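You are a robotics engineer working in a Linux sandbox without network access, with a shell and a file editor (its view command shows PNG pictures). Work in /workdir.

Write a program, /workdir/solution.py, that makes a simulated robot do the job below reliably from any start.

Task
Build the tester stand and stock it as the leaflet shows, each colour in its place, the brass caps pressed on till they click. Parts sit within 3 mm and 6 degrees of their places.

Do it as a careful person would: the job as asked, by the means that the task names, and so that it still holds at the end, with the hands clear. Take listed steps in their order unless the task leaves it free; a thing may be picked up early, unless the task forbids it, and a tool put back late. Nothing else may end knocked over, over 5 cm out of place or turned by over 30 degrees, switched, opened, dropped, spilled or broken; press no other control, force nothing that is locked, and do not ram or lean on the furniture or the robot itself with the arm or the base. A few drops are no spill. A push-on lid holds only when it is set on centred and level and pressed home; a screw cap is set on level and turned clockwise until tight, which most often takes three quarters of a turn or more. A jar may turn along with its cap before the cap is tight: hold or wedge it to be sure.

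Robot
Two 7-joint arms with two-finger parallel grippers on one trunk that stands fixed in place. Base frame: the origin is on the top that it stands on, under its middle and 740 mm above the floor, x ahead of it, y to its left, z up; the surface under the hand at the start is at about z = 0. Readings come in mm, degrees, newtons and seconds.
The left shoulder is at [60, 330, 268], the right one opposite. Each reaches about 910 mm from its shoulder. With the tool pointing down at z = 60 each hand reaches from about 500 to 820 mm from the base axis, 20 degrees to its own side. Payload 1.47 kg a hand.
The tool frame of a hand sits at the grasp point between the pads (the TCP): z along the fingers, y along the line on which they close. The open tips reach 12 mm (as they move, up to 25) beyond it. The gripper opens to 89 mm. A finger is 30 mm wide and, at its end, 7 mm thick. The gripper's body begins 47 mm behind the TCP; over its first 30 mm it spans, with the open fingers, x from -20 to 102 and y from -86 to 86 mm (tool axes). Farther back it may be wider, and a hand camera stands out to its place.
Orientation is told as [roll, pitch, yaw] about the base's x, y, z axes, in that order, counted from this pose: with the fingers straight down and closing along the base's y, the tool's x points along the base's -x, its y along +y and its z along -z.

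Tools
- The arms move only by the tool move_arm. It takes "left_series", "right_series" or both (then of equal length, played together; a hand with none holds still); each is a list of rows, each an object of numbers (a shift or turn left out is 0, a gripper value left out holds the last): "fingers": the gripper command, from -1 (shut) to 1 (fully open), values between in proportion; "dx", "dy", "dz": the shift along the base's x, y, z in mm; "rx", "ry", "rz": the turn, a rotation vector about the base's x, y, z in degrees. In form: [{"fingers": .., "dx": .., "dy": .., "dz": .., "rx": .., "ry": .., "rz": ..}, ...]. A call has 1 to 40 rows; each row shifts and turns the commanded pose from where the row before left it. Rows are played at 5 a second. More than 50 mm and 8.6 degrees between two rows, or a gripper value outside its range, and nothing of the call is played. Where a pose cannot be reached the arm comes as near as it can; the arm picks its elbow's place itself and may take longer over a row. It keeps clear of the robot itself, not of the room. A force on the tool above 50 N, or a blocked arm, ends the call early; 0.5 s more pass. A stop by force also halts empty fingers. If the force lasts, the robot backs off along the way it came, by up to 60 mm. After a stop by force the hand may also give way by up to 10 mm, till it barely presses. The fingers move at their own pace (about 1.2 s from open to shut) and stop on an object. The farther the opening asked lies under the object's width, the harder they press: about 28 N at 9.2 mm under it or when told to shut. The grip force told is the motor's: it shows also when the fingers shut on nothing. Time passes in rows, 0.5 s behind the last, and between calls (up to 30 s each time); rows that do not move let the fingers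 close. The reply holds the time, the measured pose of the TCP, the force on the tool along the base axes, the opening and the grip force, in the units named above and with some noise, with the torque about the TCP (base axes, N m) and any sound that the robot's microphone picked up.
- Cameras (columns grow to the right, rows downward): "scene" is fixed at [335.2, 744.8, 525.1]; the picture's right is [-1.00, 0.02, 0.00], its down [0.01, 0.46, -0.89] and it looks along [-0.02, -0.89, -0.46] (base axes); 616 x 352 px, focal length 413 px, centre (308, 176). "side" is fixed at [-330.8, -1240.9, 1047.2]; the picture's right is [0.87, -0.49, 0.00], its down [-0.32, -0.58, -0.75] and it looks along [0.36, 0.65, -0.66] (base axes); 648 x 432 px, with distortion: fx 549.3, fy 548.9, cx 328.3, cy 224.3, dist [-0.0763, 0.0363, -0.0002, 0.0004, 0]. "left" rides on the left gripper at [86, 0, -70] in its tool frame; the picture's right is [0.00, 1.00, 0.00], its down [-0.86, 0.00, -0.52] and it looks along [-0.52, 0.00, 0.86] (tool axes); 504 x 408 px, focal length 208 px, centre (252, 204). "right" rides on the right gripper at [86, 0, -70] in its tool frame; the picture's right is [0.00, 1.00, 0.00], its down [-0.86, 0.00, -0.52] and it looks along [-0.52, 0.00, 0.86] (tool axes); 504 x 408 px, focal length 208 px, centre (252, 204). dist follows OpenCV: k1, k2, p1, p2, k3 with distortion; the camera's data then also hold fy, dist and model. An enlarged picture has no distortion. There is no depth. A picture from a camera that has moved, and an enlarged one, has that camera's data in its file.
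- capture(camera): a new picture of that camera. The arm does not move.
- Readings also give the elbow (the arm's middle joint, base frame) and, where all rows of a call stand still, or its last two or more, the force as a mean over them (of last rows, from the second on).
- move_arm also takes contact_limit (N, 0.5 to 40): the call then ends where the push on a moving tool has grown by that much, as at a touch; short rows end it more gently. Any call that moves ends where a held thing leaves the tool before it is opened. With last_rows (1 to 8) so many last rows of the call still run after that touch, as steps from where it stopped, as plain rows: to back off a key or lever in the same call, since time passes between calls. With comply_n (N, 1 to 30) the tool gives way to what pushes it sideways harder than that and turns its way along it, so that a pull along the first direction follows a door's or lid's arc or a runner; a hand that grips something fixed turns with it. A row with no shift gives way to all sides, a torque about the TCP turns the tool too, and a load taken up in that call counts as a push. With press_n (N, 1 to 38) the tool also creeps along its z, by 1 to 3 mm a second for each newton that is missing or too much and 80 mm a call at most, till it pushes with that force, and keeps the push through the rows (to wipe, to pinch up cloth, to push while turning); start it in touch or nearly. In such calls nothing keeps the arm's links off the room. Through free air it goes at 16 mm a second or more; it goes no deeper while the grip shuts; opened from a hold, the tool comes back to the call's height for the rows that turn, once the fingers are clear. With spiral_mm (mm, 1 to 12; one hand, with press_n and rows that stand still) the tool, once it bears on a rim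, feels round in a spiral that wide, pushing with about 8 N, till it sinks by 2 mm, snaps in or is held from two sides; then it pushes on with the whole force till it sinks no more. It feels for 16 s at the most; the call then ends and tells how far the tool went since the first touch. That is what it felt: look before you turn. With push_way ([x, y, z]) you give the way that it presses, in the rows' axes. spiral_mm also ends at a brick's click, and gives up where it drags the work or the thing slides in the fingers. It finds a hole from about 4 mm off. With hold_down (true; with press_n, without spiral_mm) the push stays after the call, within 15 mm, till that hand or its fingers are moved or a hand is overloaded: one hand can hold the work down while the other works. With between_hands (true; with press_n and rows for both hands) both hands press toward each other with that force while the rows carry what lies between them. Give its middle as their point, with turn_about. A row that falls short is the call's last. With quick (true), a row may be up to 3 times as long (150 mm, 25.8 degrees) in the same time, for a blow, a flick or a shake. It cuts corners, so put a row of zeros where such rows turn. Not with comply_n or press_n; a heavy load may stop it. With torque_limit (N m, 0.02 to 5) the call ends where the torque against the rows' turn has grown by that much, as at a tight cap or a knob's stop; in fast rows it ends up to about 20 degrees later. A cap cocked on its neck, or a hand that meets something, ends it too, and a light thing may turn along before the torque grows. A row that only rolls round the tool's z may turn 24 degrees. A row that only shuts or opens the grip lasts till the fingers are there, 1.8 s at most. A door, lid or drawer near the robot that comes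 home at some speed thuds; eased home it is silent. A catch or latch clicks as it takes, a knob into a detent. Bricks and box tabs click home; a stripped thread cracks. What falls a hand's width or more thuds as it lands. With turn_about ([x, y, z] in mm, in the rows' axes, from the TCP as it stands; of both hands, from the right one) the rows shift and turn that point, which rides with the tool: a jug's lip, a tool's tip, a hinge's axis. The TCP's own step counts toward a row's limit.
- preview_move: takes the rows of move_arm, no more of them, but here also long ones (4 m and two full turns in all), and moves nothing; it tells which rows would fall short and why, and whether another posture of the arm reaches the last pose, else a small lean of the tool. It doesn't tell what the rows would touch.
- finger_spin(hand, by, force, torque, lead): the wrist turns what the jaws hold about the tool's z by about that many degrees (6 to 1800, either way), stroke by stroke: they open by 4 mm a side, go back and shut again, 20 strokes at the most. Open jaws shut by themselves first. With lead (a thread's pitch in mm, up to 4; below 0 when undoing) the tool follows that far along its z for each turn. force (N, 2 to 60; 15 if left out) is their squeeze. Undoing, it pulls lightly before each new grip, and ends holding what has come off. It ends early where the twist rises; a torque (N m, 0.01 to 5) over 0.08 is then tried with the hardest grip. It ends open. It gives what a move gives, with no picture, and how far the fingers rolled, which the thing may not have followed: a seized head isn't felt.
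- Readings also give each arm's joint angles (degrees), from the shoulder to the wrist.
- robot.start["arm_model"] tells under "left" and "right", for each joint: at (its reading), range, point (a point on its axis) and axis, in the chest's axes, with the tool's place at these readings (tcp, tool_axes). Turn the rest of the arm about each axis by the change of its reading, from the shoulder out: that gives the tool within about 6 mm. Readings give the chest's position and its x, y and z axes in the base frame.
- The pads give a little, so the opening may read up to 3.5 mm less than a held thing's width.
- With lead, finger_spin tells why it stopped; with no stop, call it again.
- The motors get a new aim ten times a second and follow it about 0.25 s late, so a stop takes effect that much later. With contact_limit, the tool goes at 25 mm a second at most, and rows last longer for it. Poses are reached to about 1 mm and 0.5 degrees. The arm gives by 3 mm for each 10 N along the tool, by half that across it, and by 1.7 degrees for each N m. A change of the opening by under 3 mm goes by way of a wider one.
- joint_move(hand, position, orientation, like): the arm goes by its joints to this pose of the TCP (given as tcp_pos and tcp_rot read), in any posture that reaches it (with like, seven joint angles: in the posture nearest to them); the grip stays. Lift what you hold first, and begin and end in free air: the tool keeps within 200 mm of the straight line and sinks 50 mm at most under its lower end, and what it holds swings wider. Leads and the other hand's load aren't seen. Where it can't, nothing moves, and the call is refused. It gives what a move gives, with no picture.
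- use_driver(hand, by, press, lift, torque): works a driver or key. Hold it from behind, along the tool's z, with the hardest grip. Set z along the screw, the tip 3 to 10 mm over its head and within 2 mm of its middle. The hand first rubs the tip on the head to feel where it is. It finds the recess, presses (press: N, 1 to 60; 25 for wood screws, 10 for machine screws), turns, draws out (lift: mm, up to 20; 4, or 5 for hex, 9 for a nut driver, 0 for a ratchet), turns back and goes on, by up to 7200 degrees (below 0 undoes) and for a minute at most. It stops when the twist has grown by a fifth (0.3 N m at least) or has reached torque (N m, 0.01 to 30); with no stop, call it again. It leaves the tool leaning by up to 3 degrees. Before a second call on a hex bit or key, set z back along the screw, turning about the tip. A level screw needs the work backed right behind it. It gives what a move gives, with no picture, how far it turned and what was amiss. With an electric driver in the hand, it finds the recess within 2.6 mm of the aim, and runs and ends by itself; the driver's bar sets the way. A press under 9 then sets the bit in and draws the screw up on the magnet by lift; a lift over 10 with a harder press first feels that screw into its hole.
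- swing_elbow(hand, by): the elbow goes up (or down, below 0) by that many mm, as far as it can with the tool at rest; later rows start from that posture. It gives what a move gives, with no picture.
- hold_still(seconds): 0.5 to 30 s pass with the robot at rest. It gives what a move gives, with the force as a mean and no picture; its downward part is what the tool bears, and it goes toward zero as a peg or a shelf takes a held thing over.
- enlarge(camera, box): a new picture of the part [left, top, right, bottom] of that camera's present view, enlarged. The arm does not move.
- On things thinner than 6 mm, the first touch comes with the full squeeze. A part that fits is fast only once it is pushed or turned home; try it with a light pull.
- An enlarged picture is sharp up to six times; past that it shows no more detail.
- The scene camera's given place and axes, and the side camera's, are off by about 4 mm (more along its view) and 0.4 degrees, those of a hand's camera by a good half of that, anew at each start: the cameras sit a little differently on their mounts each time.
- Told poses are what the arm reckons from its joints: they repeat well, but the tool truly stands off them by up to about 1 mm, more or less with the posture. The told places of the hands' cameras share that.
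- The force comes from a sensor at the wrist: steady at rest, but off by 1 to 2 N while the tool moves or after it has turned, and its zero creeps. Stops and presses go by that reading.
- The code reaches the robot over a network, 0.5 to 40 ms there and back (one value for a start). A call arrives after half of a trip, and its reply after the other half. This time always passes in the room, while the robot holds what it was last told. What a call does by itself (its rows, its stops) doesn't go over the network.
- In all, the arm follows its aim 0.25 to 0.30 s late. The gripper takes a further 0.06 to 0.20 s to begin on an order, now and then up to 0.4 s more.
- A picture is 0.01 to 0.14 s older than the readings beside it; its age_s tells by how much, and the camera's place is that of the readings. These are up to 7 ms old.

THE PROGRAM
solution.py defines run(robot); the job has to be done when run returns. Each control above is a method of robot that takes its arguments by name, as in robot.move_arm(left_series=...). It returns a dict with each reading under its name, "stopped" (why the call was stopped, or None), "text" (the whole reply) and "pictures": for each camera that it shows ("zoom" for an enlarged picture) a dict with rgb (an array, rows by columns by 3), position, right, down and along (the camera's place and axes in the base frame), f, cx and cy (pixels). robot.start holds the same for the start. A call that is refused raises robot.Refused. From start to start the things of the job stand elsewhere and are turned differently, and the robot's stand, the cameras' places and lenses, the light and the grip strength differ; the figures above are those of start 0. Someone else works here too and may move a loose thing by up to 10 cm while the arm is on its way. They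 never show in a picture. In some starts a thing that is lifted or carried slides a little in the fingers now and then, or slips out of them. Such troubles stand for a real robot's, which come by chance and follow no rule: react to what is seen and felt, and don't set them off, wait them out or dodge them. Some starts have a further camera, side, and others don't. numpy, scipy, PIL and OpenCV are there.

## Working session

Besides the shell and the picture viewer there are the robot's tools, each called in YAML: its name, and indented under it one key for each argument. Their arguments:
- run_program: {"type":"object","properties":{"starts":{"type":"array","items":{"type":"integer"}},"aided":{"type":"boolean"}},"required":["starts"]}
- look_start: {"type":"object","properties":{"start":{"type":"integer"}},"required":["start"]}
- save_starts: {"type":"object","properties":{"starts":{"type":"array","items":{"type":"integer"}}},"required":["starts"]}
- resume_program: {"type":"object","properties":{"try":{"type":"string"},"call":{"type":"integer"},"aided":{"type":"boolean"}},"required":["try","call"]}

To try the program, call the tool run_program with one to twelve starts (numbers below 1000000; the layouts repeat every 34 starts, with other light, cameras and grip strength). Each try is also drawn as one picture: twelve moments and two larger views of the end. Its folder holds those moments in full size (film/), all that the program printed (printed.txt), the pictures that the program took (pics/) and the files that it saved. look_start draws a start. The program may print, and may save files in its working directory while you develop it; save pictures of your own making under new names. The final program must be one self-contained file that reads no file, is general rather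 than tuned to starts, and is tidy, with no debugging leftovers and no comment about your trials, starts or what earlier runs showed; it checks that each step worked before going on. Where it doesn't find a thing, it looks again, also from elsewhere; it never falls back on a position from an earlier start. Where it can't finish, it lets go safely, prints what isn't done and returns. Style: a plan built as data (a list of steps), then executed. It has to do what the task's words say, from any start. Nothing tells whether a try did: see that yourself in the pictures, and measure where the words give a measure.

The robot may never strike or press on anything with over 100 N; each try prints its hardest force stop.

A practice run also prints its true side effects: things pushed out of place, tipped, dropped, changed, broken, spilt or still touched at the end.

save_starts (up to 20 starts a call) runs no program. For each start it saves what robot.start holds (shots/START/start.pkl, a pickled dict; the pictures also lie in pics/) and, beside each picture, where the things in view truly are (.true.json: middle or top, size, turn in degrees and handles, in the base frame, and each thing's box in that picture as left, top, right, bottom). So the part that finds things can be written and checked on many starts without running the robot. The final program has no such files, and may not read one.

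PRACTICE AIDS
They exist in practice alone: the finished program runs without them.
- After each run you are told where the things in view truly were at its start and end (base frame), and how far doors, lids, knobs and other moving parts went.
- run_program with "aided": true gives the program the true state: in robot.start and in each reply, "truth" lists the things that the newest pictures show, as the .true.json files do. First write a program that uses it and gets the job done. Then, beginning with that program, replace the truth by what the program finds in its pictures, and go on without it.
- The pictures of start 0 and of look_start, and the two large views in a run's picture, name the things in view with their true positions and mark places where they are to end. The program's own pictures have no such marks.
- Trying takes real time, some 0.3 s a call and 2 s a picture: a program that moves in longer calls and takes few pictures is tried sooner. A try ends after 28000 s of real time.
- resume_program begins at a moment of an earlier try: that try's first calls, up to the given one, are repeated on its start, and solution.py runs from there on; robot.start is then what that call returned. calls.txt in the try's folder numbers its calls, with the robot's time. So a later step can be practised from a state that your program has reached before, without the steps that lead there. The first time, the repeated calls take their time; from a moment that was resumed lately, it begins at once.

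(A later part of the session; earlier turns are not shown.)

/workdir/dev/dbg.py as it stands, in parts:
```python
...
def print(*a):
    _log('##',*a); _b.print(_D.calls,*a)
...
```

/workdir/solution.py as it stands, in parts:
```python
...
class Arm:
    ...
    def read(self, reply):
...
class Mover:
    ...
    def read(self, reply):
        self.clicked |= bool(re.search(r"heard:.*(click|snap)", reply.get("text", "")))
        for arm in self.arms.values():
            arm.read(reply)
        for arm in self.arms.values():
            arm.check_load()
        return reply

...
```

```bash
cd /workdir && sed -n 1,520p solution.py
```

```text
"""Builds the tester stand and stocks it as its leaflet shows.

The hand cameras find every part by fitting a model of it to their pictures. A planner
picks hand, grasp and posture, each part is measured in the fingers before it goes in,
and each step is checked by sight before the next one begins. Units: mm, degrees, N.
"""
import contextlib
import itertools
import re
from collections import namedtuple

import cv2
import numpy as np
from scipy.sparse.csgraph import dijkstra
from scipy.spatial.transform import Rotation

# ---------------------------------------------------------------- poses

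AHEAD, UP = np.array([1.0, 0.0, 0.0]), np.array([0.0, 0.0, 1.0])


def pose(place=(0, 0, 0), axes=None):
    T = np.eye(4)
    T[:3, 3] = place
    if axes is not None:
        T[:3, :3] = axes
    return T


def shift(x=0.0, y=0.0, z=0.0):
    return pose((x, y, z))


def turn(x=0.0, y=0.0, z=0.0):
    """The turn given by a rotation vector in degrees."""
    return pose(axes=Rotation.from_rotvec([x, y, z], degrees=True).as_matrix())


def inverse(T):
    return pose(-T[:3, :3].T @ T[:3, 3], T[:3, :3].T)


def apply(T, points):
    """Points carried by a pose, or by each of a stack of poses."""
    moved = np.asarray(points, float) @ np.swapaxes(T[..., :3, :3], -1, -2)
    return moved + (T[:3, 3] if T.ndim == 2 else T[..., None, :3, 3])


def rotvec(axes):
    return Rotation.from_matrix(axes[:3, :3]).as_rotvec(degrees=True)


def gap(A, B):
    """Distance and angle between two poses."""
    return (np.linalg.norm(A[:3, 3] - B[:3, 3]),
            np.linalg.norm(rotvec(A[:3, :3] @ B[:3, :3].T)))


def unit(v):
    return v / (np.linalg.norm(v, axis=-1, keepdims=True) + 1e-12)


def angle(a, b):
    return np.degrees(np.arccos(np.clip(unit(a) @ unit(b), -1, 1)))


def heading(v):
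    return np.degrees(np.arctan2(v[1], v[0]))


def yaw_of(T):
    """The turn about z that comes nearest to this pose's."""
    return heading((T[0, 0] + T[1, 1], T[1, 0] - T[0, 1]))


def twisted(T, twists):
    """T moved by each twist (shift, then rotation vector) along its own axes."""
    twists = np.atleast_2d(twists)
    moves = np.tile(np.eye(4), (len(twists), 1, 1))
    moves[:, :3, :3] = Rotation.from_rotvec(twists[:, 3:], degrees=True).as_matrix()
    moves[:, :3, 3] = twists[:, :3]
    return T @ moves


def first(options):
    """The first of the options that is not None, or None."""
    return next(filter(None, options), None)


def ramp(values, low, high):
    return np.clip((values - low) / (high - low), 0, 1)


def lattice(*axes):
    return np.array(list(itertools.product(*axes)), float)


def span(half, step):
    n = int(round(half / step))
    return np.arange(-n, n + 1) * step


# ---------------------------------------------------------------- solids

Solid = namedtuple("Solid", "pose half round")


def block(size, middle=(0, 0, 0)):
    return Solid(shift(*middle), np.array(size) / 2.0, False)


def rod(diameter, low, high):
    half = np.array([diameter, diameter, high - low]) / 2.0
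    return Solid(shift(z=(low + high) / 2.0), half, True)


def placed(T, solids):
    return [s._replace(pose=T @ s.pose) for s in solids]


def solid_distance(solid, points):
    local = np.abs((points - solid.pose[:3, 3]) @ solid.pose[:3, :3])
    if solid.round:
        out = np.stack([np.hypot(local[..., 0], local[..., 1]), local[..., 2]], -1) - solid.half[1:]
    else:
        out = local - solid.half
    return np.linalg.norm(np.maximum(out, 0), axis=-1) + np.minimum(out.max(-1), 0)


def room(balls, solids, far=60.0):
    """Least distance between each set of balls (..., n, 4) and the solids, up to `far`."""
    flat = balls.reshape(-1, 4)
    best = np.full(len(flat), far)
    reach = flat[:, 3] + far
    for solid in solids:
        extent = np.abs(solid.pose[:3, :3]) @ solid.half
        near = np.flatnonzero(np.abs(flat[:, 2] - solid.pose[2, 3]) < extent[2] + reach)
        for k in (1, 0):
            near = near[np.abs(flat[near, k] - solid.pose[k, 3]) < extent[k] + reach[near]]
        if len(near):
            found = solid_distance(solid, flat[near, :3]) - flat[near, 3]
            best[near] = np.minimum(best[near], found)
    return best.reshape(balls.shape[:-1]).min(-1)


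def ball_room(a, b):
    """Least distance between two sets of balls, for each of a stack."""
    squares = ((a[..., :3] ** 2).sum(-1)[..., :, None] + (b[..., :3] ** 2).sum(-1)[..., None, :]
               - 2 * a[..., :3] @ np.swapaxes(b[..., :3], -1, -2))
    apart = np.sqrt(np.maximum(squares, 0)) - a[..., :, None, 3] - b[..., None, :, 3]
    return apart.min((-1, -2))


def carried(T, balls):
    centres = apply(T, balls[:, :3])
    return np.concatenate([centres, np.broadcast_to(balls[:, 3:], centres.shape[:-1] + (1,))], -1)


def balls_of(solids, step=16.0):
    """Balls that stand in for the solids in a test for collisions."""
    out = []
    for s in solids:
        radius = min(s.half.min(), 15.0 if s.round else 5.0)
        inner = s.half - radius
        axes = [np.linspace(-h, h, int(np.ceil(2 * h / step)) + 1) for h in inner]
        centres = lattice(*axes)
        if s.round:
            centres[:, :2] = unit(centres[:, :2]) * inner[0]
        out.append(np.c_[apply(s.pose, centres), np.full(len(centres), radius)])
    return np.vstack(out)


def entry(eye, ways, solid, slack=0.0):
    """Where each ray from the eye enters the solid, in lengths of its way; inf if it misses."""
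    start = (eye - solid.pose[:3, 3]) @ solid.pose[:3, :3]
    way = ways @ solid.pose[:3, :3] + 1e-9
    half = solid.half - slack
    a, b = (-half - start) / way, (half - start) / way
    enter, leave = np.minimum(a, b), np.maximum(a, b)
    if solid.round:
        square = way[..., 0] ** 2 + way[..., 1] ** 2
        middle = -(way[..., :2] @ start[:2]) / square
        root = np.sqrt(np.maximum(middle ** 2 - (start[:2] @ start[:2] - half[0] ** 2) / square, 0))
        enter[..., 0], leave[..., 0] = middle - root, middle + root
    enter = np.maximum(np.maximum(enter[..., 0], enter[..., 1]), np.maximum(enter[..., 2], 0))
    return np.where(enter < np.minimum(np.minimum(leave[..., 0], leave[..., 1]), leave[..., 2]), enter, np.inf)


# ---------------------------------------------------------------- the robot's body

HANDS = ("left", "right")
SIDE = {"left": 1.0, "right": -1.0}
SHOULDER = {hand: np.array([60.0, 330.0 * SIDE[hand], 267.9]) for hand in HANDS}
SENSE = {"left": np.array([-1.0, 1, -1, 1, -1, 1, -1]), "right": np.ones(7)}
LIMITS = np.array([[-175, 175], [-116, 118], [-175, 175], [-3, 181],
                   [-175, 175], [8, 178], [-175, 175]], float)
UPPER_ARM, FOREARM, WRIST = np.array([[52.5, 0, 293], [-77.5, 0, 342.5], [-76, 0, 246.8]])
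FLANGE = np.diag([-1.0, -1.0, 1.0])
DOWN = pose(axes=np.diag([-1.0, 1.0, -1.0]))
CAMERA_TILT = 31.1
MOUNT = shift(85.6, 0, -70.4) @ turn(y=-CAMERA_TILT) @ turn(z=90)
OPEN = 88.8
PARKED = np.array([-30.0, -10, 0, 65, 0, 80, 0])

# The camera mast, the feet of the arms and the table top.
MAST = [rod(92, 0, 88), block((180, 52, 16), (-17, 0, 92)), block((130, 100, 150), (-135, 0, 780)),
        *placed(shift(-3, 0, 95) @ turn(y=-15), [rod(38, 0, 640)])]
FEET = [solid for hand in HANDS for solid in placed(
    shift(*SHOULDER[hand][:2]), [rod(130, 0, 12), block((50, 60, 50), (-65, 0, 35))])]
TABLE = block((4000, 4000, 200), (0, 0, -100))

# Balls (x, y, z, radius) that fill the links of the right arm; the left is its mirror image.
LINK_BALLS = [np.array(link, float) for link in (
    [(0, 0, -235, 52), (0, 0, -175, 48), (0, 0, -115, 48), (0, 0, -55, 48), (0, 0, 0, 48)],
    [(0, 65, 0, 48), (0, 68, 55, 48), (0, 65, 110, 50), (0, 0, 110, 50), (0, 0, 175, 48)],
    [(-40, 0, -70, 46), (0, 10, 0, 46)],
    [(0, -50, 0, 46), (-40, -55, 45, 44), (-77, -30, 80, 46), (-77, 0, 110, 44), (-77, 0, 170, 44)],
    [(0, 0, -130, 42), (0, -30, -80, 38), (0, -60, -35, 35), (0, -55, 0, 40)],
    [(0, 0, 0, 44), (-40, 0, 0, 44), (-76, 0, -15, 42), (-76, 0, 45, 40), (-76, 0, 85, 38)])]
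PALM_BALLS = np.array(
    [(x, y, -57, 11) for x in (-11, 5, 21) for y in (-40, -20, 0, 20, 40)]
    + [(x, y, z, r) for x, z, r in ((5, -78, 28), (3, -104, 32), (0, -132, 36)) for y in (-25, 0, 25)]
    + [(-44, 0, -96, 18)] + [(-57, y, z, 8) for y in (-15, 0, 15) for z in (-84, -99, -114)]
    + [(50, 0, -113, 8), (68, 0, -102, 8), (92, -8, -83, 20), (92, 8, -83, 20)], float)


def tip_reach(width):
    """How far the finger tips reach beyond the TCP at this opening."""
    return np.sqrt(54.73 ** 2 - (width / 2 - 9.4) ** 2) - 30.04


def knuckle(width):
    """y and z of the outermost point of a finger's linkage."""
    return 46 + 0.37 * width, -41 - 0.3 * width


def finger_balls(width):
    tip, (y, z) = tip_reach(width), knuckle(width)
    inner = width / 2
    one = [(x, inner + 3, tip - back, 3) for x in (-12.5, -4, 4, 12.5) for back in (3, 12, 24, 37)]
    one += [(x, inner + 8, tip - back, 5) for x in (-4, 4) for back in (15, 25, 35)]
    one += [(x, inner + 10, tip - 46, 8) for x in (-7, 7)]
    one += [(0, (inner + 14 + y) / 2, (tip - 46 + z) / 2, 9), (0, y, z, 9)]
    one = np.array(one, float)
    return np.vstack([one, one * [1, -1, 1, 1]])


def hand_balls(width):
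    return np.vstack([finger_balls(width), PALM_BALLS])


def hand_solids(width):
    """The parts of a hand that hide things from its own camera, with a little to spare."""
    tip, (y, z) = tip_reach(width), knuckle(width)
    out = [block((64, 104, 105), (1, 0, -98))]
    for s in (-1, 1):
        start, end = np.array([0, s * (width / 2 + 11), tip - 46]), np.array([0, s * y, z])
        slope = np.degrees(np.arctan2(end[2] - start[2], end[1] - start[1]))
        link = block((18, np.linalg.norm(end - start) + 18, 24))
        out += [block((33.5, 8, 44), (0, s * (width / 2 + 3), tip - 20.6)),
                block((19, 9, 36), (0, s * (width / 2 + 10), tip - 26)),
                block((31, 20, 36), (0, s * (width / 2 + 10), tip - 55)),
                link._replace(pose=pose((start + end) / 2) @ turn(x=slope))]
    return out


def _about(axis, radians):
    c, s = np.cos(radians), np.sin(radians)
    i, j = (0, 1) if axis == 2 else (2, 0)
    R = np.zeros(np.shape(radians) + (3, 3))
    R[..., axis, axis] = 1
    R[..., i, i], R[..., i, j], R[..., j, i], R[..., j, j] = c, -s, s, c
    return R


def link_poses(hand, joints):
    """Poses of the six links and of the tool, for one posture or a stack of them."""
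    radians = np.radians(np.asarray(joints, float) * SENSE[hand])
    steps = {2: UPPER_ARM, 5: WRIST, 3: FOREARM}
    axes, place, out = np.eye(3), SHOULDER[hand], []
    for k in range(7):
        axes = axes @ _about(1 if k % 2 else 2, radians[..., k])
        if k - 1 in (3, 5):
            place = place + out[-1][..., :3, :3] @ steps[k - 1]
        elif k == 2:
            place = place + axes @ steps[k]
        T = np.zeros(radians.shape[:-1] + (4, 4))
        T[..., :3, :3], T[..., :3, 3], T[..., 3, 3] = axes @ FLANGE if k == 6 else axes, place, 1
        out.append(T)
    return out


def link_balls(hand, links):
    return [carried(T, balls * [1, -SIDE[hand], 1, 1]) for T, balls in zip(links, LINK_BALLS)]


def postures(hand, tool, step=4.0):
    """The postures that put the tool at this pose, one set for each value of the last joint."""
    last = np.radians(span(172, step))
    sixth = tool[:3, :3] @ FLANGE @ _about(2, -last)
    line = tool[:3, 3] - sixth @ WRIST - SHOULDER[hand]
    upper, fore = np.linalg.norm(UPPER_ARM), np.linalg.norm(FOREARM)
    bend = ((line ** 2).sum(1) - upper ** 2 - fore ** 2) / (2 * upper * fore)
    fourth = (np.arccos(np.clip(bend, -1, 1)) + np.arctan2(UPPER_ARM[0], UPPER_ARM[2])
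              - np.arctan2(FOREARM[0], FOREARM[2]))
    folded = UPPER_ARM + _about(1, fourth) @ FOREARM
    slant = np.arctan2(folded[:, 0], folded[:, 2])
    along = unit(line)
    share = (along * sixth[:, :, 1]).sum(1)
    normal = unit(sixth[:, :, 1] - share[:, None] * along)
    cosine = -share / (np.tan(fourth - slant) * np.sqrt(1 - share ** 2 + 1e-12))
    valid = (np.abs(bend) < 1) & (np.abs(cosine) < 1)
    sine = np.sqrt(np.clip(1 - cosine ** 2, 0, 1))
    out = []
    for swivel in (1, -1):
        across = cosine[:, None] * normal + swivel * sine[:, None] * np.cross(along, normal)
        third = np.stack([across, np.cross(along, across), along], -1) @ _about(1, -slant)
        rest = np.swapaxes(third @ _about(1, fourth), 1, 2) @ sixth
        for s in (1, -1):
            out.append(np.stack([
                np.arctan2(s * third[:, 1, 2], s * third[:, 0, 2]),
                s * np.arccos(np.clip(third[:, 2, 2], -1, 1)),
                np.arctan2(s * third[:, 2, 1], -s * third[:, 2, 0]), fourth,
                np.arctan2(-rest[:, 0, 1], rest[:, 1, 1]),
                np.arctan2(-rest[:, 2, 0], rest[:, 2, 2]), last], 1)[valid])
    joints = np.degrees(np.vstack(out)) * SENSE[hand]
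    return joints[joint_slack(joints) > 1.5]


def joint_slack(joints):
    return np.minimum(joints - LIMITS[:, 0], LIMITS[:, 1] - joints).min(-1)


def self_room(links, tool_balls):
    """Room between the far end of an arm and its own column and upper arm."""
    column = np.concatenate(links[:2], -2)
    return np.minimum(ball_room(np.concatenate([links[4], links[5], tool_balls], -2), column),
                      ball_room(tool_balls, np.concatenate([links[2], links[3]], -2)))


def strain(hand, joints):
    """How awkward postures are: elbow low or aside, joints near their ends, arm stretched."""
    links = link_poses(hand, joints)
    elbow, wrist = (links[k][..., :3, 3] - SHOULDER[hand] for k in (2, 4))
    aside = np.abs((elbow * unit(np.cross(wrist, UP))).sum(-1))
    ends = np.minimum(joints - LIMITS[:, 0], LIMITS[:, 1] - joints)
    return (aside / 120 + np.maximum(60 - elbow[..., 2], 0) / 40
            + (np.maximum(14 - ends, 0) ** 2).sum(-1) / 50
            + (np.abs(joints[..., [0, 2, 4]]) ** 2).sum(-1) / 150 ** 2
            + np.maximum(np.linalg.norm(wrist, axis=-1) - 600, 0) ** 2 / 500)


# ---------------------------------------------------------------- the parts
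# A part's frame has z up from the middle of its foot and x along its length. An edge sample
# is a point, a direction and the normals of the two faces that meet there; a paint sample
# is a point and a normal, filed under a tint ("own" stands for the colour of the thing).


def segment(a, b, one_face, other_face, step):
    a, b = np.array(a, float), np.array(b, float)
    count = max(1, round(np.linalg.norm(b - a) / step))
    return [(a + (b - a) * (k + 0.5) / count, unit(b - a), one_face, other_face) for k in range(count)]


def prism(outline, thickness, step):
    """The edges of an outline (x, z; anticlockwise from the front) drawn out along y."""
    corners = np.array([(x, 0, z) for x, z in outline], float)
    ahead = np.roll(corners, -1, 0)
    normals, half = unit(np.cross(ahead - corners, [0, -1, 0])), np.array([0, thickness / 2, 0])
    out = []
    for k, (a, b) in enumerate(zip(corners, ahead)):
        out += segment(a - half, a + half, normals[k - 1], normals[k], step)
        for face in (half, -half):
            out += segment(a + face, b + face, normals[k], unit(face), step)
    return out


def slab(length, thickness, low, high, step):
    x = length / 2
    return prism([(-x, low), (x, low), (x, high), (-x, high)], thickness, step)


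def spun(edges, *yaws):
    return [np.array(edge) @ turn(z=yaw)[:3, :3].T for yaw in yaws for edge in edges]


def mirrored(half):
    return half + [(-x, z) for x, z in half[::-1]]


def slot(x, y, z, length, width, step, normal=UP):
    corners = [(x + i * length / 2, y + j * width / 2, z) for i, j in ((1, 1), (-1, 1), (-1, -1), (1, -1))]
    return [e for k in range(4) for e in segment(corners[k - 1], corners[k], normal, normal, step)]


def spokes(count):
    angles = np.arange(count) * 2 * np.pi / count
    return np.c_[np.cos(angles), np.sin(angles), np.zeros(count)]


def ring(radius, z, step, x=0.0, y=0.0, faces=(90, 90)):
    """A level circle; `faces` tells how far the normals that meet there point upward."""
    return [((x, y, z) + radius * out, np.cross(UP, out),
             *(np.cos(rise) * out + np.sin(rise) * UP for rise in np.radians(faces)))
            for out in spokes(round(2 * np.pi * radius / step))]


def flank(profile, step):
    """Samples (radius, z, normal's radial and upward part) along a turned profile."""
    return [(p[0], p[2], way[2], -way[0]) for (r0, z0), (r1, z1) in profile
            for p, way, _, _ in segment((r0, 0, z0), (r1, 0, z1), UP, UP, step)]


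def wire(solid):
    """Short strokes (n, 2, 3) along the edges of a solid."""
    x, y, z = solid.half
    edges = np.array(ring(x, -z, 5) + ring(x, z, 5) if solid.round else slab(2 * x, 2 * y, -z, z, 5))
    return apply(solid.pose, edges[:, :1] + edges[:, 1:2] * [[-2.6], [2.6]])


def patch(xs, ys, zs, normal):
    return [(point, normal) for point in lattice(xs, ys, zs)]


def band(radius, heights, count=8):
    return [(radius * out + z * UP, out) for out in spokes(count) for z in heights]


def both_faces(xs, thickness, zs):
    return [p for s in (1, -1) for p in patch(xs, [s * thickness / 2], zs, (0, s, 0))]


# The jaws close along the part's y (across = 0) or x (across = 90) on `width`, `x` from its
# middle. The fingers go down to the height `tip`; slanted, they go `reach` past the middle.
Grip = namedtuple("Grip", "across width x tip reach cost")


class Kind:
    """The shape, the look and the handling of one kind of thing."""

    def __init__(self, name, solids, edges, paint, flanks=(), turns=(0, 180), lying=(), grips=(), holes=()):
        self.name, self.solids, self.holes, self.turns, self.grips = name, solids, holes, turns, grips
        self.strokes = np.vstack([wire(solid) for solid in (*solids, *holes)])
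        self.edges, self.flanks = np.array(edges, float), np.array(flanks, float).reshape(-1, 4)
        self.paint = {tint: np.array(samples, float) for tint, samples in paint.items()}
        self.round = bool(len(flanks))
        self.corners = np.vstack([apply(s.pose, s.half * (
            np.vstack([spokes(12) + UP, spokes(12) - UP]) if s.round else lattice(*[(-1, 1)] * 3)))
            for s in solids])
        self.middle = (self.corners.min(0) + self.corners.max(0)) / 2
        self.radius = np.linalg.norm(self.corners - self.middle, axis=1).max()
        self.rests = [np.eye(4)] + [turn(*way) for way in lying]
        self.flip = pose(self.middle) @ turn(y=180) @ pose(-self.middle)
        self.balls = balls_of(solids, 16 if grips else 100)
        self.probes = np.vstack([self.strokes.mean(1), self.balls[:, :3]])

    def depth(self, points):
        """How deep each point (in the part's frame) lies in its material; below 0 outside."""
        inside = -np.min([solid_distance(solid, points) for solid in self.solids], 0)
        for hole in self.holes:
            inside = np.minimum(inside, solid_distance(hole, points))
        return inside

    def outline(self, eyes, skip=1):
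        """Edge points and directions for each eye (in the part's frame), and which face it."""
        points, ways, *normals = np.swapaxes(self.edges[::skip], 0, 1)
        facing = np.maximum(*(eyes @ n.T - (n * points).sum(1) for n in normals)) > 0
        points, ways = (np.broadcast_to(a, (len(eyes),) + a.shape) for a in (points, ways))
        radius, z, outward, upward = self.flanks[::skip].T
        cosine = ((radius - upward * (eyes[:, 2:] - z) / outward)
                  / (np.hypot(eyes[:, :1], eyes[:, 1:2]) + 1e-6))
        for side in (1, -1) if self.round else ():
            around = np.arctan2(eyes[:, 1:2], eyes[:, :1]) + side * np.arccos(np.clip(cosine, -1, 1))
            c, s = np.cos(around), np.sin(around)
            points = np.hstack([points, np.stack([radius * c, radius * s, z + 0 * c], -1)])
            ways = np.hstack([ways, np.stack([-upward * c, -upward * s, outward + 0 * c], -1)])
            facing = np.hstack([facing, np.abs(cosine) < 0.9])
        return points, ways, facing


COLUMNS = (-93, -31, 31, 93)
COLOURS = ("purple", "pink", "green", "yellow")
ON_SIDE, ON_END, UPSIDE_DOWN = (90, 0, 0), (0, 90, 0), (180, 0, 0)

BASE = Kind(
    "base", [block((300, 172, 26), (0, 0, 13))],
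    slot(0, 0, 26, 300, 172, 6)
    + [e for x in COLUMNS for e in ring(20.65, 26, 4, x, -32) + slot(x, -72, 26, 43.2, 5.3, 4)]
    + [e for s in (1, -1) for e in slot(132 * s, 26, 26, 13, 51, 4) + slot(110 * s, 70, 26, 17, 17, 4)],
    {"wood": patch((-140, -62, 0, 62, 140), (-60, 10, 78), [26], UP)},
    turns=(0,),
    holes=[s for x in COLUMNS for s in (*placed(shift(x, -32), [rod(41.3, 10, 26)]), block((43, 5, 16), (x, -72, 18)))]
    + [s for k in (1, -1) for s in (block((13, 51, 16), (132 * k, 26, 18)), block((17, 17, 16), (110 * k, 70, 18)))])
CHEEK = Kind(
    "cheek", [block((50, 12, 60), (0, 0, 30)), block((22, 12, 20), (0, 0, 70))],
    prism(mirrored([(25, 1.5), (25, 60), (11, 60), (11, 78.9)]), 12, 2.5) + slot(0, 0, 80.1, 19.8, 9.8, 2.5),
    {"wood": both_faces((-18, 0, 18), 12, (20, 50)) + patch((-18, 18), [0], [60], UP)
     + [p for s in (1, -1) for p in patch([25 * s], [0], (25, 38, 50), (s, 0, 0))]},
    lying=[ON_SIDE, ON_END], grips=[Grip(90, 50, 0, 30, 4.5, 0), Grip(0, 12, 0, 40, 16, 1.5)])
SHELF = Kind(
    "shelf", [block((290, 50, 20), (0, 0, 10))],
    slot(0, 0, 20, 290, 50, 5) + slab(290, 50, 0, 20, 14)
    + [e for x in COLUMNS for e in ring(15.5, 20, 3.5, x)]
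    + [e for s in (1, -1) for z, normal in ((20, UP), (0, -UP)) for e in slot(132 * s, 0, z, 13, 23, 3, normal)],
    {"wood": [p for z, normal in ((20, UP), (0, -UP))
              for p in patch((-118, -62, 0, 62, 118), (-18, 0, 18), [z], normal)]
     + both_faces((-100, 0, 100), 50, [10])},
    lying=[ON_END, ON_SIDE, UPSIDE_DOWN], grips=[Grip(0, 50, x, 3, 16, abs(x) / 40) for x in (0, -62, 62)],
    holes=[s for x in COLUMNS for s in placed(shift(x), [rod(31, 5, 20)])]
    + [block((13, 23, 20), (x, 0, 10)) for x in (-132, 132)])
BOTTLE = Kind(
    "serum bottle", [rod(30, 0, 57), rod(20, 57, 79), rod(9.4, 79, 96)],
    ring(15, 2.4, 3, faces=(-90, 0)) + ring(15.1, 17.3, 3, faces=(0, 0)) + ring(15.2, 50, 3, faces=(0, 0))
    + ring(9.6, 77.9, 2.5, faces=(30, 90)) + ring(4.6, 93.3, 2.5, faces=(10, 60)),
    {"own": band(15, (20, 47)), "dark": band(10, (66, 75), 5) + patch((-6, 6), (-6, 6), [79], UP)
     + patch([0], [0], (90, 94), UP)},
    flank([((15.1, 3), (15.1, 54)), ((10.5, 64), (10.5, 77)), ((4.95, 80), (4.95, 92))], 3),
    turns=range(0, 360, 10), lying=[ON_SIDE],
    grips=[Grip(0, 30, 0, 32, 12, 0), Grip(0, 30, 0, 20, 12, 0.3),
           Grip(0, 30, 0, 30, 5, 1), Grip(0, 20.5, 0, 62, 6, 2)])
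```

```bash
cd /workdir && cat > /tmp/lint.py <<'E'
import ast,re,collections
src=open('solution.py').read()
t=ast.parse(src)
names=collections.Counter(re.findall(r'[A-Za-z_]\w*',src))
for n in ast.walk(t):
    if isinstance(n,(ast.FunctionDef,ast.ClassDef)) and names[n.name]<2 and not n.name.startswith('__'): print('unused def',n.name)
for n in t.body:
    if isinstance(n,ast.Assign):
        for x in ast.walk(n):
            if isinstance(x,ast.Name) and isinstance(x.ctx,ast.Store) and names[x.id]<2: print('unused const',x.id)
for f in ast.walk(t):
    if isinstance(f,ast.FunctionDef):
        st={x.id for x in ast.walk(f) if isinstance(x,ast.Name) and isinstance(x.ctx,ast.Store)}|{a.arg for a in f.args.args}
        ld={x.id for x in ast.walk(f) if isinstance(x,ast.Name) and isinstance(x.ctx,ast.Load)}
        for u in st-ld-{'_','self'}: print('unused local',f.name,u)
E
python3 /tmp/lint.py; grep -n "open(\|truth\|import \|print(" solution.py; sed -n 1925,2469p solution.py
```

```text
unused def run
7:import contextlib
8:import itertools
9:import re
10:from collections import namedtuple
12:import cv2
13:import numpy as np
14:from scipy.sparse.csgraph import dijkstra
15:from scipy.spatial.transform import Rotation
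2445:                print(f"{step or 'looking round'}: {trouble}")
2464:        print("Nothing is done:", trouble)
2469:    print("Not done: " + "; ".join(map(str, undone)) if undone else "The stand is built and stocked.")
            hand = carried(paths[k] @ choice.pick.part @ inverse(choice.grasp.hold), hand_balls(0))
            if room(hand, self.solids(thing) + MAST + self.keep_out).min() > 3:
                return choice._replace(place=choice.pick._replace(part=paths[k, -1] @ choice.pick.part))
        return None


# ---------------------------------------------------------------- the plan

PECKS = sorted(lattice(span(1.8, 0.9), span(0.7, 0.7), [0]), key=lambda spot: np.linalg.norm(spot * [1, 1.5, 0]))[1:]
CROSS_PECKS = [side * far * way for far in (0.9, 1.8, 2.7, 3.6) for way in np.eye(3)[1::-1] for side in (1, -1)]


class Step:
    """One part goes `depth` deep into its seat on the base.

    It rests on the parts of the steps in `bearers`; those of the steps in `lids` shut its way in.
    It is pressed home with the first of `forces`; with the others in turn, if it has to click.
    Where it catches on a bearer, it is set on anew at each of the `pecks`, given in the tool's frame.
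    Within `slack` of its seat it drops home when it is let go.
    """

    def __init__(self, kind, colour, seat, depth, bearers=(), forces=(8,), click=False, pecks=PECKS):
        self.kind, self.colour, self.seat, self.depth = kind, colour, seat, depth
        self.bearers, self.forces, self.click, self.pecks = bearers, forces, click, pecks
        self.lids, self.slack = (), min(depth / 3, 8)
        self.socket = self.thing = None
        self.clicked, self.tries, self.setbacks = False, 0, 0

    def __str__(self):
        return f"{Thing(self.kind, self.colour)} at {self.seat[0, 3]:+.0f} mm"


def leaflet_steps(colours):
    """The leaflet's steps in their order, for these colours of the columns."""
    columns = list(zip(colours, COLUMNS))
    cheeks = [Step(CHEEK, None, shift(x, 26, 10) @ turn(z=90), 16) for x in (-132, 132)]
    shelf = Step(SHELF, None, shift(0, 26, 70), 20, cheeks)
    bottles = [Step(BOTTLE, colour, shift(x, 26, 75), 15, [shelf]) for colour, x in columns]
    jars = [Step(JAR, colour, shift(x, -32, 10), 16) for colour, x in columns]
    plates = [Step(PLATE, colour, shift(x, -72, 10), 16) for colour, x in columns]
    posts = [Step(POST, None, shift(x, 70, 10), 16) for x in (-110, 110)]
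    sign = Step(SIGN, None, shift(0, 70, 166), 66, posts, pecks=CROSS_PECKS)
    caps = sign.lids = [Step(CAP, None, shift(z=212) @ post.seat, 10, [post], (8, 13, 18), True) for post in posts]
    return [*cheeks, shelf, *bottles, *jars, *plates, *posts, sign, *caps]


# ---------------------------------------------------------------- keeping track of the table


class Surveyor(Planner):
    """Knows the things of the job and where their seats are."""

    def __init__(self, robot):
        super().__init__(robot)
        self.base, self.leaflet, self.rack, self.board = (Thing(kind) for kind in (BASE, LEAFLET, RACK, BOARD))
        layout = leaflet_steps(COLOURS)
        self.seats = [Socket(step.kind, self.base, step.seat) for step in layout]
        self.sockets = [Socket(kind, self.rack, T) for kind, T, _ in RACK_PLACES] + self.seats
        self.parts = sorted((Thing(step.kind, step.colour) for step in layout),
                            key=lambda part: all(part.kind is not kind for kind, *_ in RACK_PLACES))
        self.things = [self.base, self.leaflet, self.rack, self.board, *self.parts]
        self.locked, self.movable = [], self.parts

    def missing(self):
        return [thing for thing in self.things if thing.pose is None]

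    def find(self, things, views):
        """Searches the views for those of the things that have no pose."""
        for thing in things:
            if thing.pose is None and thing not in self.locked:
                fit = self.search(thing, views)
                if fit and convincing(fit) and fit.count > len(thing.kind.edges) / 8:
                    self.settle(thing, fit.pose)
                    self.track(thing, views)

    def refresh(self, views):
        """Searches the views for what is lost, and for what is not at its place any more."""
        if views:
            self.find(self.things, views)
            gone = []
            for thing in self.resting(*self.locked):
                if thing.pose is not None and self.gone(thing, views):
                    self.settle(thing, None)
                    gone.append(thing)
            self.find(gone, views)

    def examine(self, thing):
        """Looks at a part closely from all round, to be sure how it lies."""
        views = self.look_round(thing.middle(), max(90, thing.kind.radius + 30))
        if views:
            poses = [fit.pose for fit in (self.near_fit(thing, views), self.search(thing, views)) if fit]
            fits = [self.tried(thing, views, T @ way) for T in poses for way in (np.eye(4), thing.kind.flip)]
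            fit = max(fits, key=merit)
            self.settle(thing, fit.pose if plausible(fit) else None)
            if thing.pose is not None:
                self.track(thing, views)
            self.refresh(views)
        thing.doubtful = thing.pose is None

    def survey(self):
        """Finds everything on the table, and gives the steps that the leaflet shows."""
        flat, views, colours = [self.base, self.rack, self.board], [], None
        self.keep_out = fences(680, -520, 520) + [UNSEEN]
        for again in range(3):
            views += self.sweep(UNSEEN_TOP + 30, bool(again))
            for arm in self.arms.values():
                arm.cast = colour_cast([arm.wide["rgb"]] + [view.rgb for view in views if view.arm is arm])
            for count in (1, 4):
                self.find(self.things[:count], views)
                self.calibrate(flat, views)
            self.find(self.parts, views)
            colours = self.leaflet.pose is not None and self.read_leaflet(self.leaflet, views)
            if colours and not self.missing():
                break
        if not colours or self.base.pose is None:
            raise Setback("the base is not found" if colours else "the leaflet cannot be read")
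        sides = [thing.middle()[1] for thing in self.resting()]
        self.keep_out = fences(self.leaflet.pose[0, 3] + 241, min(sides) - 120, max(sides) + 120)
        for arm in reversed(self.arms.values()):
            handiest = min((thing for thing in flat if thing.pose is not None),
                           key=lambda thing: remoteness(arm, thing.middle()) - 130 * (thing is self.base))
            views += self.circle(arm, handiest.middle())
        self.calibrate(flat, views)
        for thing in self.resting():
            thing.doubtful = not thing.upright()
        steps = leaflet_steps(colours)
        for step, socket in zip(steps, self.seats):
            step.socket = socket
        return steps

    def seat(self, step):
        """Where the part has to end, given how the base and the bearers really stand."""
        T = step.socket.pose()
        if len(step.bearers) == 1:
            bearer, = step.bearers
            drawn = bearer.socket.pose()
            return matched(bearer.kind, bearer.thing.pose, drawn) @ inverse(drawn) @ T
        if step.bearers:
            left, right = (apply(b.thing.pose, UP * b.kind.corners[:, 2].max()) for b in step.bearers)
            return pose([*(left + right)[:2] / 2, T[2, 3]]) @ turn(z=heading(right - left))
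        return T

    def suited(self, step):
        return [thing for thing in self.parts if (thing.kind, thing.colour) == (step.kind, step.colour)]

    def undone(self, steps):
        """Notes which part sits in each seat, and gives the steps that are still to do."""
        for step in steps:
            step.thing = next((thing for thing in self.suited(step) if thing.socket is step.socket), None)
            step.clicked &= step.thing is not None
        done = [step for step in steps if step.thing and step.click == step.clicked]
        self.locked = [fast.thing for step in done for fast in ([step] if step.click else step.bearers)]
        self.movable = [thing for thing in self.parts if thing not in [step.thing for step in done]]
        return [step for step in steps if step not in done]


# ---------------------------------------------------------------- building

WIGGLES = (1.0, 1.7, 2.5, 3.3)
TRIES = 14


class Builder(Surveyor):
    """Carries out the steps."""

    def approach(self, choice, wary):
        """Brings the hand down to a thing and gives its pose; if wary, checks its neighbours too."""
        thing, arm, grasp = choice.thing, choice.arm, choice.grasp
        self.park(self.other(arm))
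        self.hover(arm, choice.pick.part @ inverse(grasp.hold), choice.pick.joints)
        wide = [self.look(arm)] if wary else []
        for other in self.resting(thing) if wary else ():
            near = not other.socket and min(solid_distance(solid, thing.middle()) for solid in other.solids()) < 160
            if near and self.gone(other, wide):
                raise Setback(f"the {other} is not where it was")
        views = []
        for height in (22, 0):
            views.append(self.look(arm, thing.corners()))
            if not self.follow(thing, views):
                self.settle(thing, None)
                raise Setback(f"the {thing} is not where it was")
            part = matched(thing.kind, thing.pose, choice.pick.part)
            if misfit(thing.kind, part, choice.pick.part) > 12:
                thing.doubtful = not thing.upright()
                raise Setback(f"the {thing} has moved")
            tool = part @ inverse(grasp.hold)
            free = False
            if not height and lies_flat(thing.kind, part):
                self.grope(arm, tool, grasp)
            else:
                free = self.glide(arm, shift(z=height) @ tool, 30 if height else 3,
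                                  width=grasp.opening, contact_limit=8 if height else 5)
            if arm.tool[2, 3] > tool[2, 3] + height + 3:
                thing.doubtful = not free
                thing.misses.append(tool)
                raise Setback(f"the hand does not get down to the {thing}")
        return part

    def pick(self, choice, wary):
        """Takes a thing and lifts it clear."""
        thing = choice.thing
        if not self.clasp(choice, self.approach(choice, wary)):
            thing.doubtful = True
            thing.misses.append(choice.arm.tool)
            raise Setback(f"the jaws missed the {thing}")
        aside = self.way_out(choice.arm)
        if aside is not None:
            self.glide(choice.arm, aside @ choice.arm.aim, 5, contact_limit=5)
        self.rise(choice.arm)

    def drag(self, choice):
        """Presses lightly on a thing and draws it along."""
        thing, arm = choice.thing, choice.arm
        thing.misses.clear()
        self.approach(choice, False)
        thing.doubtful = True
        self.lower(arm, 8)
        way = choice.place.part @ inverse(choice.pick.part)
        self.play(arm, np.outer([0] * 3 + [0.05] * 20, [*way[:3, 3], 0, 0, 0]), press_n=3, push_way=[0, 0, -1])
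        self.ease(arm)
        self.rise(arm)
        self.jaws(arm, OPEN)
        self.settle(thing, way @ thing.pose)

    def grope(self, arm, tool, grasp):
        """Feels for the floor beside a flat part, and lifts the tips so that they just clear it as they shut."""
        if self.glide(arm, shift(z=7) @ tool, 4, contact_limit=5):
            self.lower(arm, 14)
            self.glide(arm, shift(z=(tip_reach(grasp.opening) - tip_reach(grasp.width)) * tool[2, 2]) @ arm.tool)

    def clasp(self, choice, part):
        """Shuts the jaws on the thing, which has the pose `part`; tells whether they hold it."""
        thing, arm, grasp = choice.thing, choice.arm, choice.grasp
        self.jaws(arm, 0)
        if max(grasp.width - 3.8, 1.5) < arm.width < grasp.width + 2:
            offset = twist_between(arm.tool, arm.tool @ grasp.hold, part)
            arm.load, arm.gripped, thing.socket, thing.lost_at = thing, arm.width, None, None
            arm.hold = twisted(np.eye(4), offset * [1, 0, 1, 0, 1, 0])[0] @ grasp.hold
        return bool(arm.load)

    def hand_over(self, give, take):
        """Passes the load from the hand of the move `give` to that of the move `take`."""
        thing, giver, taker = give.thing, give.arm, take.arm
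        self.travel(giver, give.place.joints)
        self.travel(taker, take.pick.joints)
        if not self.track_load(giver, [self.look(giver), self.look(giver, thing.corners())]):
            raise Setback(f"the {thing} is not seen in the fingers")
        part = matched(thing.kind, thing.pose, take.pick.part)
        tool = part @ inverse(take.grasp.hold)
        self.glide(taker, tool @ shift(z=-STANDOFF), width=take.grasp.width + SPARE)
        if self.glide(taker, tool, 5, contact_limit=4):
            giver.load = None
            giver.load = None if self.clasp(take, part) else thing
        free = taker if giver.load else giver
        self.jaws(free, free.width + RELEASE_GAP + 1)
        self.glide(free, free.aim @ shift(z=-STANDOFF), 8)
        self.park(free)
        if giver.load:
            raise Setback(f"the {taker.hand} hand does not get hold of the {thing}")

    def glance(self, arm, step):
        """A wide and a close view of the load and its seat."""
        near = np.vstack([arm.load.corners(), apply(self.seat(step), step.kind.corners)])
        return [self.look(arm), self.look(arm, near)]

    def take_aim(self, arm, step, views):
        """Sees where the seat is; gives the tool's goal."""
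        if not self.track(step.socket.holder, views[-2:]):
            raise Setback(f"the {step.socket.holder} is not where it was")
        for bearer in (under.thing for under in step.bearers):
            fit = self.fit(bearer, self.sights(bearer, views), bearer.pose, SWAYED, bearer.pose)
            if fit.edges > 0.4:
                bearer.pose = fit.pose
            elif fit.edges < 0.3 and refuted(fit):
                raise Setback(f"the {bearer} is not where it was")
        return matched(step.kind, self.seat(step), arm.load.pose) @ inverse(arm.hold)

    def line_up(self, arm, step, slid):
        """Brings the load, which may have slid, to just above its seat; tells whether the way was free."""
        views = self.glance(arm, step)
        if slid and not self.track_load(arm, views):
            raise Setback(f"the {arm.load} is not seen in the fingers")
        if not self.glide(arm, shift(z=step.depth + 5) @ self.take_aim(arm, step, views), contact_limit=5):
            return False
        tool = self.take_aim(arm, step, views + self.glance(arm, step))
        for _ in range(3):
            if misfit(step.kind, shift(z=arm.tool[2, 3] - tool[2, 3]) @ tool @ arm.hold, arm.load.pose) < 0.6:
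                break
            self.glide(arm, shift(z=step.depth + 4) @ tool @ inverse(arm.tool) @ arm.aim, contact_limit=5)
        return True

    def lower(self, arm, distance):
        """Lets the tool down slowly, till it has gone that far or touches something."""
        rows = int(np.ceil(distance))
        for done in range(0, rows, 40):
            if self.climb(arm, [-distance / rows] * min(rows - done, 40), contact_limit=3)["stopped"]:
                return

    def proud(self, arm, step):
        return arm.load.pose[2, 3] - self.seat(step)[2, 3]

    def home(self, arm, step):
        """Whether the load is in its seat."""
        if step.click:
            return self.clicked
        aside = np.linalg.norm((arm.load.pose - self.seat(step))[:2, 3])
        return abs(self.proud(arm, step)) < step.slack and aside < 8

    def sink(self, arm, step):
        """Lowers the load into its seat and presses it home.

        Where it catches it is wiggled; over bearers, which would sway along, it is set on anew.
        """
        aim, before = arm.aim, step.depth - 2
        remedies = list(step.pecks if step.bearers else WIGGLES)
        self.lower(arm, self.proud(arm, step) + 1)
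        while not (step.click and self.clicked):
            proud = self.proud(arm, step)
            if 2.5 < proud < before - 2:
                self.push(arm, 6, int(3 + min(proud, 30) / 3))
                if step.bearers:
                    self.ease(arm)
            elif proud < step.slack or not remedies:
                break
            elif step.bearers:
                spot = apply(aim, remedies.pop(0)) - arm.aim[:3, 3]
                self.play(arm, np.c_[[2.5 * UP, spot * [1, 1, 0]], np.zeros((2, 3))])
                self.lower(arm, self.proud(arm, step) + 1)
            else:
                self.wiggle(arm, remedies.pop(0))
            before = proud
        for k, force in enumerate(step.forces):
            if -3 < self.proud(arm, step) < step.depth - 4 and not (k and self.clicked):
                self.push(arm, force, 4)
        self.ease(arm)

    def release(self, arm):
        arm.load = None
        self.jaws(arm, arm.width + RELEASE_GAP + 1)
        self.rise(arm)

    def put(self, arm, step, reach):
        """Carries the load to the step's seat, puts it in and lets go."""
        thing, taken, self.clicked = arm.load, arm.hold, False
        self.hover(arm, reach.part @ inverse(arm.hold), reach.joints)
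        for slid in (True, True, False, True):
            if not slid:
                arm.hold, thing.pose = taken, arm.tool @ taken
            if self.line_up(arm, step, slid):
                self.sink(arm, step)
            if not self.home(arm, step):
                self.track_load(arm, [self.look(arm), self.look(arm, thing.corners())])
            if self.home(arm, step):
                thing.pose, thing.socket, step.clicked = step.socket.pose(), step.socket, step.click
                return self.release(arm)
            tool = matched(step.kind, self.seat(step), thing.pose) @ inverse(arm.hold)
            if arm.tool[2, 3] < tool[2, 3] + step.depth - 3:
                self.glide(arm, pose([*arm.tool[:2, 3], tool[2, 3] + step.depth + 3], tool[:3, :3]), 3, contact_limit=8)
            self.rise(arm)
        thing.doubtful = True
        raise Setback(f"the {thing} does not go in")

    def confirm(self, arm, thing, step):
        """Checks by sight that the part stays in its seat, right down in it and the right way round."""
        views = [self.look(arm), self.look(arm, thing.corners())]
        self.track(step.socket.holder, views)
        if step.clicked:
            return
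        sights = self.sights(thing, views)
        fit = likeliest([self.still_fit(thing, sights), self.fit(thing, sights, shift(z=8) @ thing.pose, PROUD)], 0.15)
        turned = max((self.fit(thing, sights, fit.pose @ way, STILL) for way in (thing.kind.flip, turn(z=90))),
                     key=sharpness)
        fit = likeliest([fit, turned], 0.06)
        if plausible(fit):
            self.settle(thing, fit.pose)
        elif not self.track(thing, views):
            self.settle(thing, None)
        if thing.socket is not step.socket:
            thing.doubtful = fit is not turned or not plausible(fit)
            raise Setback(f"the {thing} is not seen in its seat")

    def set_down(self, arm, reach):
        """Carries the load to a clear spot, lowers it till it rests there and lets go."""
        thing = arm.load
        self.hover(arm, reach.part @ inverse(arm.hold), reach.joints)
        self.track_load(arm, [self.look(arm), self.look(arm, thing.corners())])
        tool = matched(thing.kind, reach.part, thing.pose) @ inverse(arm.hold)
        if self.glide(arm, shift(z=8) @ tool, contact_limit=4):
            self.lower(arm, 10)
        self.release(arm)
        if not self.track(thing, [self.look(arm), self.look(arm, thing.corners())]):
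            self.settle(thing, None)
            raise Setback(f"the {thing} does not stay where it was put")

    def carry_out(self, step):
        """Puts a part into the step's seat, or makes a move that has to come before that."""
        loose = [thing for thing in self.suited(step) if thing in self.movable and thing.pose is not None]
        for thing in loose:
            if thing.doubtful:
                self.examine(thing)
        loose = [thing for thing in loose if thing.pose is not None]
        if not step.click and any(thing.socket is step.socket for thing in loose):
            return
        if not loose or self.base.pose is None:
            raise Setback("the part or the base is not found")
        if any(lid.clicked for lid in step.lids):
            raise Setback("the way into the seat is shut")
        seat, self.whim = self.seat(step), max(step.setbacks - 1, 0)
        loose = [thing for thing in loose if any(thing in self.overhead(twin, seat) for twin in loose)] or loose
        if any(self.uncover(step, seat, thing) for thing in loose):
            return
        nudge = first(self.nudge(thing) for thing in loose if len(thing.misses) > 2)
        if nudge:
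            return self.drag(nudge)
        choices = [self.choose(thing, [thing.pose], [seat], grasps(thing.kind)) for thing in loose]
        direct = min(filter(None, choices), key=lambda choice: choice.cost, default=None)
        moves = [direct] if direct else first(self.relay(thing, seat) for thing in loose)
        if not moves:
            return self.make_way(step, seat, loose)
        self.pick(moves[0], wary=not step.setbacks)
        if not direct:
            self.hand_over(*moves)
        self.put(moves[-1].arm, step, moves[-1].place)
        self.confirm(moves[-1].arm, moves[-1].thing, step)

    def uncover(self, step, seat, thing):
        """Deals with a part that lies on the thing or over its seat; tells whether anything was done."""
        for other in self.overhead(thing, seat) + self.overhead(thing, thing.pose):
            if other in self.movable and other.doubtful:
                self.examine(other)
                return True
            choice = other in self.movable and self.removal(other, thing, seat)
            if choice:
                self.pick(choice, not step.setbacks)
                self.set_down(choice.arm, choice.place)
                return True
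        return False

    def make_way(self, step, seat, loose):
        """Stands or lays one of the step's parts better, or clears another part away, or drags the first free."""
        wary, choice = not step.setbacks, None
        for odd, thing in itertools.product((False, True), loose):
            options = not choice and self.seatable(thing, seat) and self.usable(thing, odd)
            if options:
                choice = self.detour(thing, seat, options)
        movable = [thing for thing in self.movable if thing.pose is not None]
        choice = choice or first(self.clearing(thing, seat, movable) for thing in loose)
        if choice:
            self.pick(choice, wary)
            return self.set_down(choice.arm, choice.place)
        nudge = first(self.nudge(thing) for thing in loose if not thing.socket and self.seatable(thing, seat))
        if nudge:
            return self.drag(nudge)
        for thing in loose:
            thing.doubtful = True
        raise Setback("there is no way to take the part")

    def unload(self, arm):
        """Puts the load down at a clear spot, if the arm reaches one."""
        thing, grasp = arm.load, Grasp(0, arm.gripped, arm.gripped + RELEASE_GAP, arm.hold)
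        self.rise(arm)
        self.park(self.other(arm))
        for lift, rest, spot in itertools.product((0, 5, 15), thing.kind.rests, self.clear_spots(thing)):
            goals = [shift(z=lift) @ T for goal in self.poses_at(thing, spot, rest) for T in alike(thing.kind, goal)]
            reach = self.reach(arm, thing, grasp, self.approaches(thing, grasp, goals, grasp.opening), 10)
            if reach:
                return self.set_down(arm, reach)

    def let_go(self, arm):
        """Frees the hand and lifts it; a load is first put down, at worst right where it is."""
        if arm.load:
            with contextlib.suppress(Setback):
                self.unload(arm)
        if arm.load:
            arm.load.doubtful = True
            self.glide(arm, shift(z=-arm.load.corners()[:, 2].min() - 3) @ arm.aim, contact_limit=4)
        if arm.load or arm.squeeze > 2:
            self.release(arm)
        self.rise(arm)

    def recover(self, step):
        """Frees the hands and finds out how things stand after a setback in this step, if any."""
        for arm in self.arms.values():
            if arm.load or np.abs(arm.joints - PARKED).max() > 12:
                self.let_go(arm)
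                self.jaws(arm, OPEN)
                self.refresh([self.look(arm)])
        for thing in self.missing():
            if thing.pose is None and thing.lost_at is not None:
                place, thing.lost_at = thing.lost_at * [1, 1, 0], None
                self.refresh(self.look_round(place))
        stuck = step and step.setbacks % 3 == 0
        if stuck or self.missing():
            views = self.sweep(CRUISE, True)
            for thing in self.suited(step) if stuck and views else ():
                if thing.doubtful and thing.pose is not None and not thing.socket:
                    self.settle(thing, None)
            self.refresh(views)

    def build(self, steps):
        """Does the steps in their order, till a last look all round shows that they hold."""
        upset, reviewed, last = False, False, None
        for _ in range(4 * len(steps)):
            step = None
            try:
                if upset:
                    upset = False
                    self.recover(last)
                undone = self.undone(steps)
                due = [step for step in undone if step.kind is undone[0].kind and step.tries < TRIES]
                if due:
                    step, reviewed = min(due, key=lambda step: step.setbacks // 3), False
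                    step.tries += 1
                    self.carry_out(step)
                elif undone or reviewed:
                    return
                else:
                    reviewed = True
                    self.refresh(self.look_round(self.base.middle(), 170))
            except Setback as trouble:
                print(f"{step or 'looking round'}: {trouble}")
                upset, last = True, step
                if step:
                    step.setbacks += 1

    def withdraw(self):
        """Leaves both hands empty and clear of the work."""
        for arm in self.arms.values():
            for action in (self.let_go, self.park):
                with contextlib.suppress(Setback):
                    action(arm)


def run(robot):
    builder = Builder(robot)
    try:
        steps = builder.survey()
    except Setback as trouble:
        builder.withdraw()
        print("Nothing is done:", trouble)
        return
    builder.build(steps)
    builder.withdraw()
    undone = builder.undone(steps)
    print("Not done: " + "; ".join(map(str, undone)) if undone else "The stand is built and stocked.")
```

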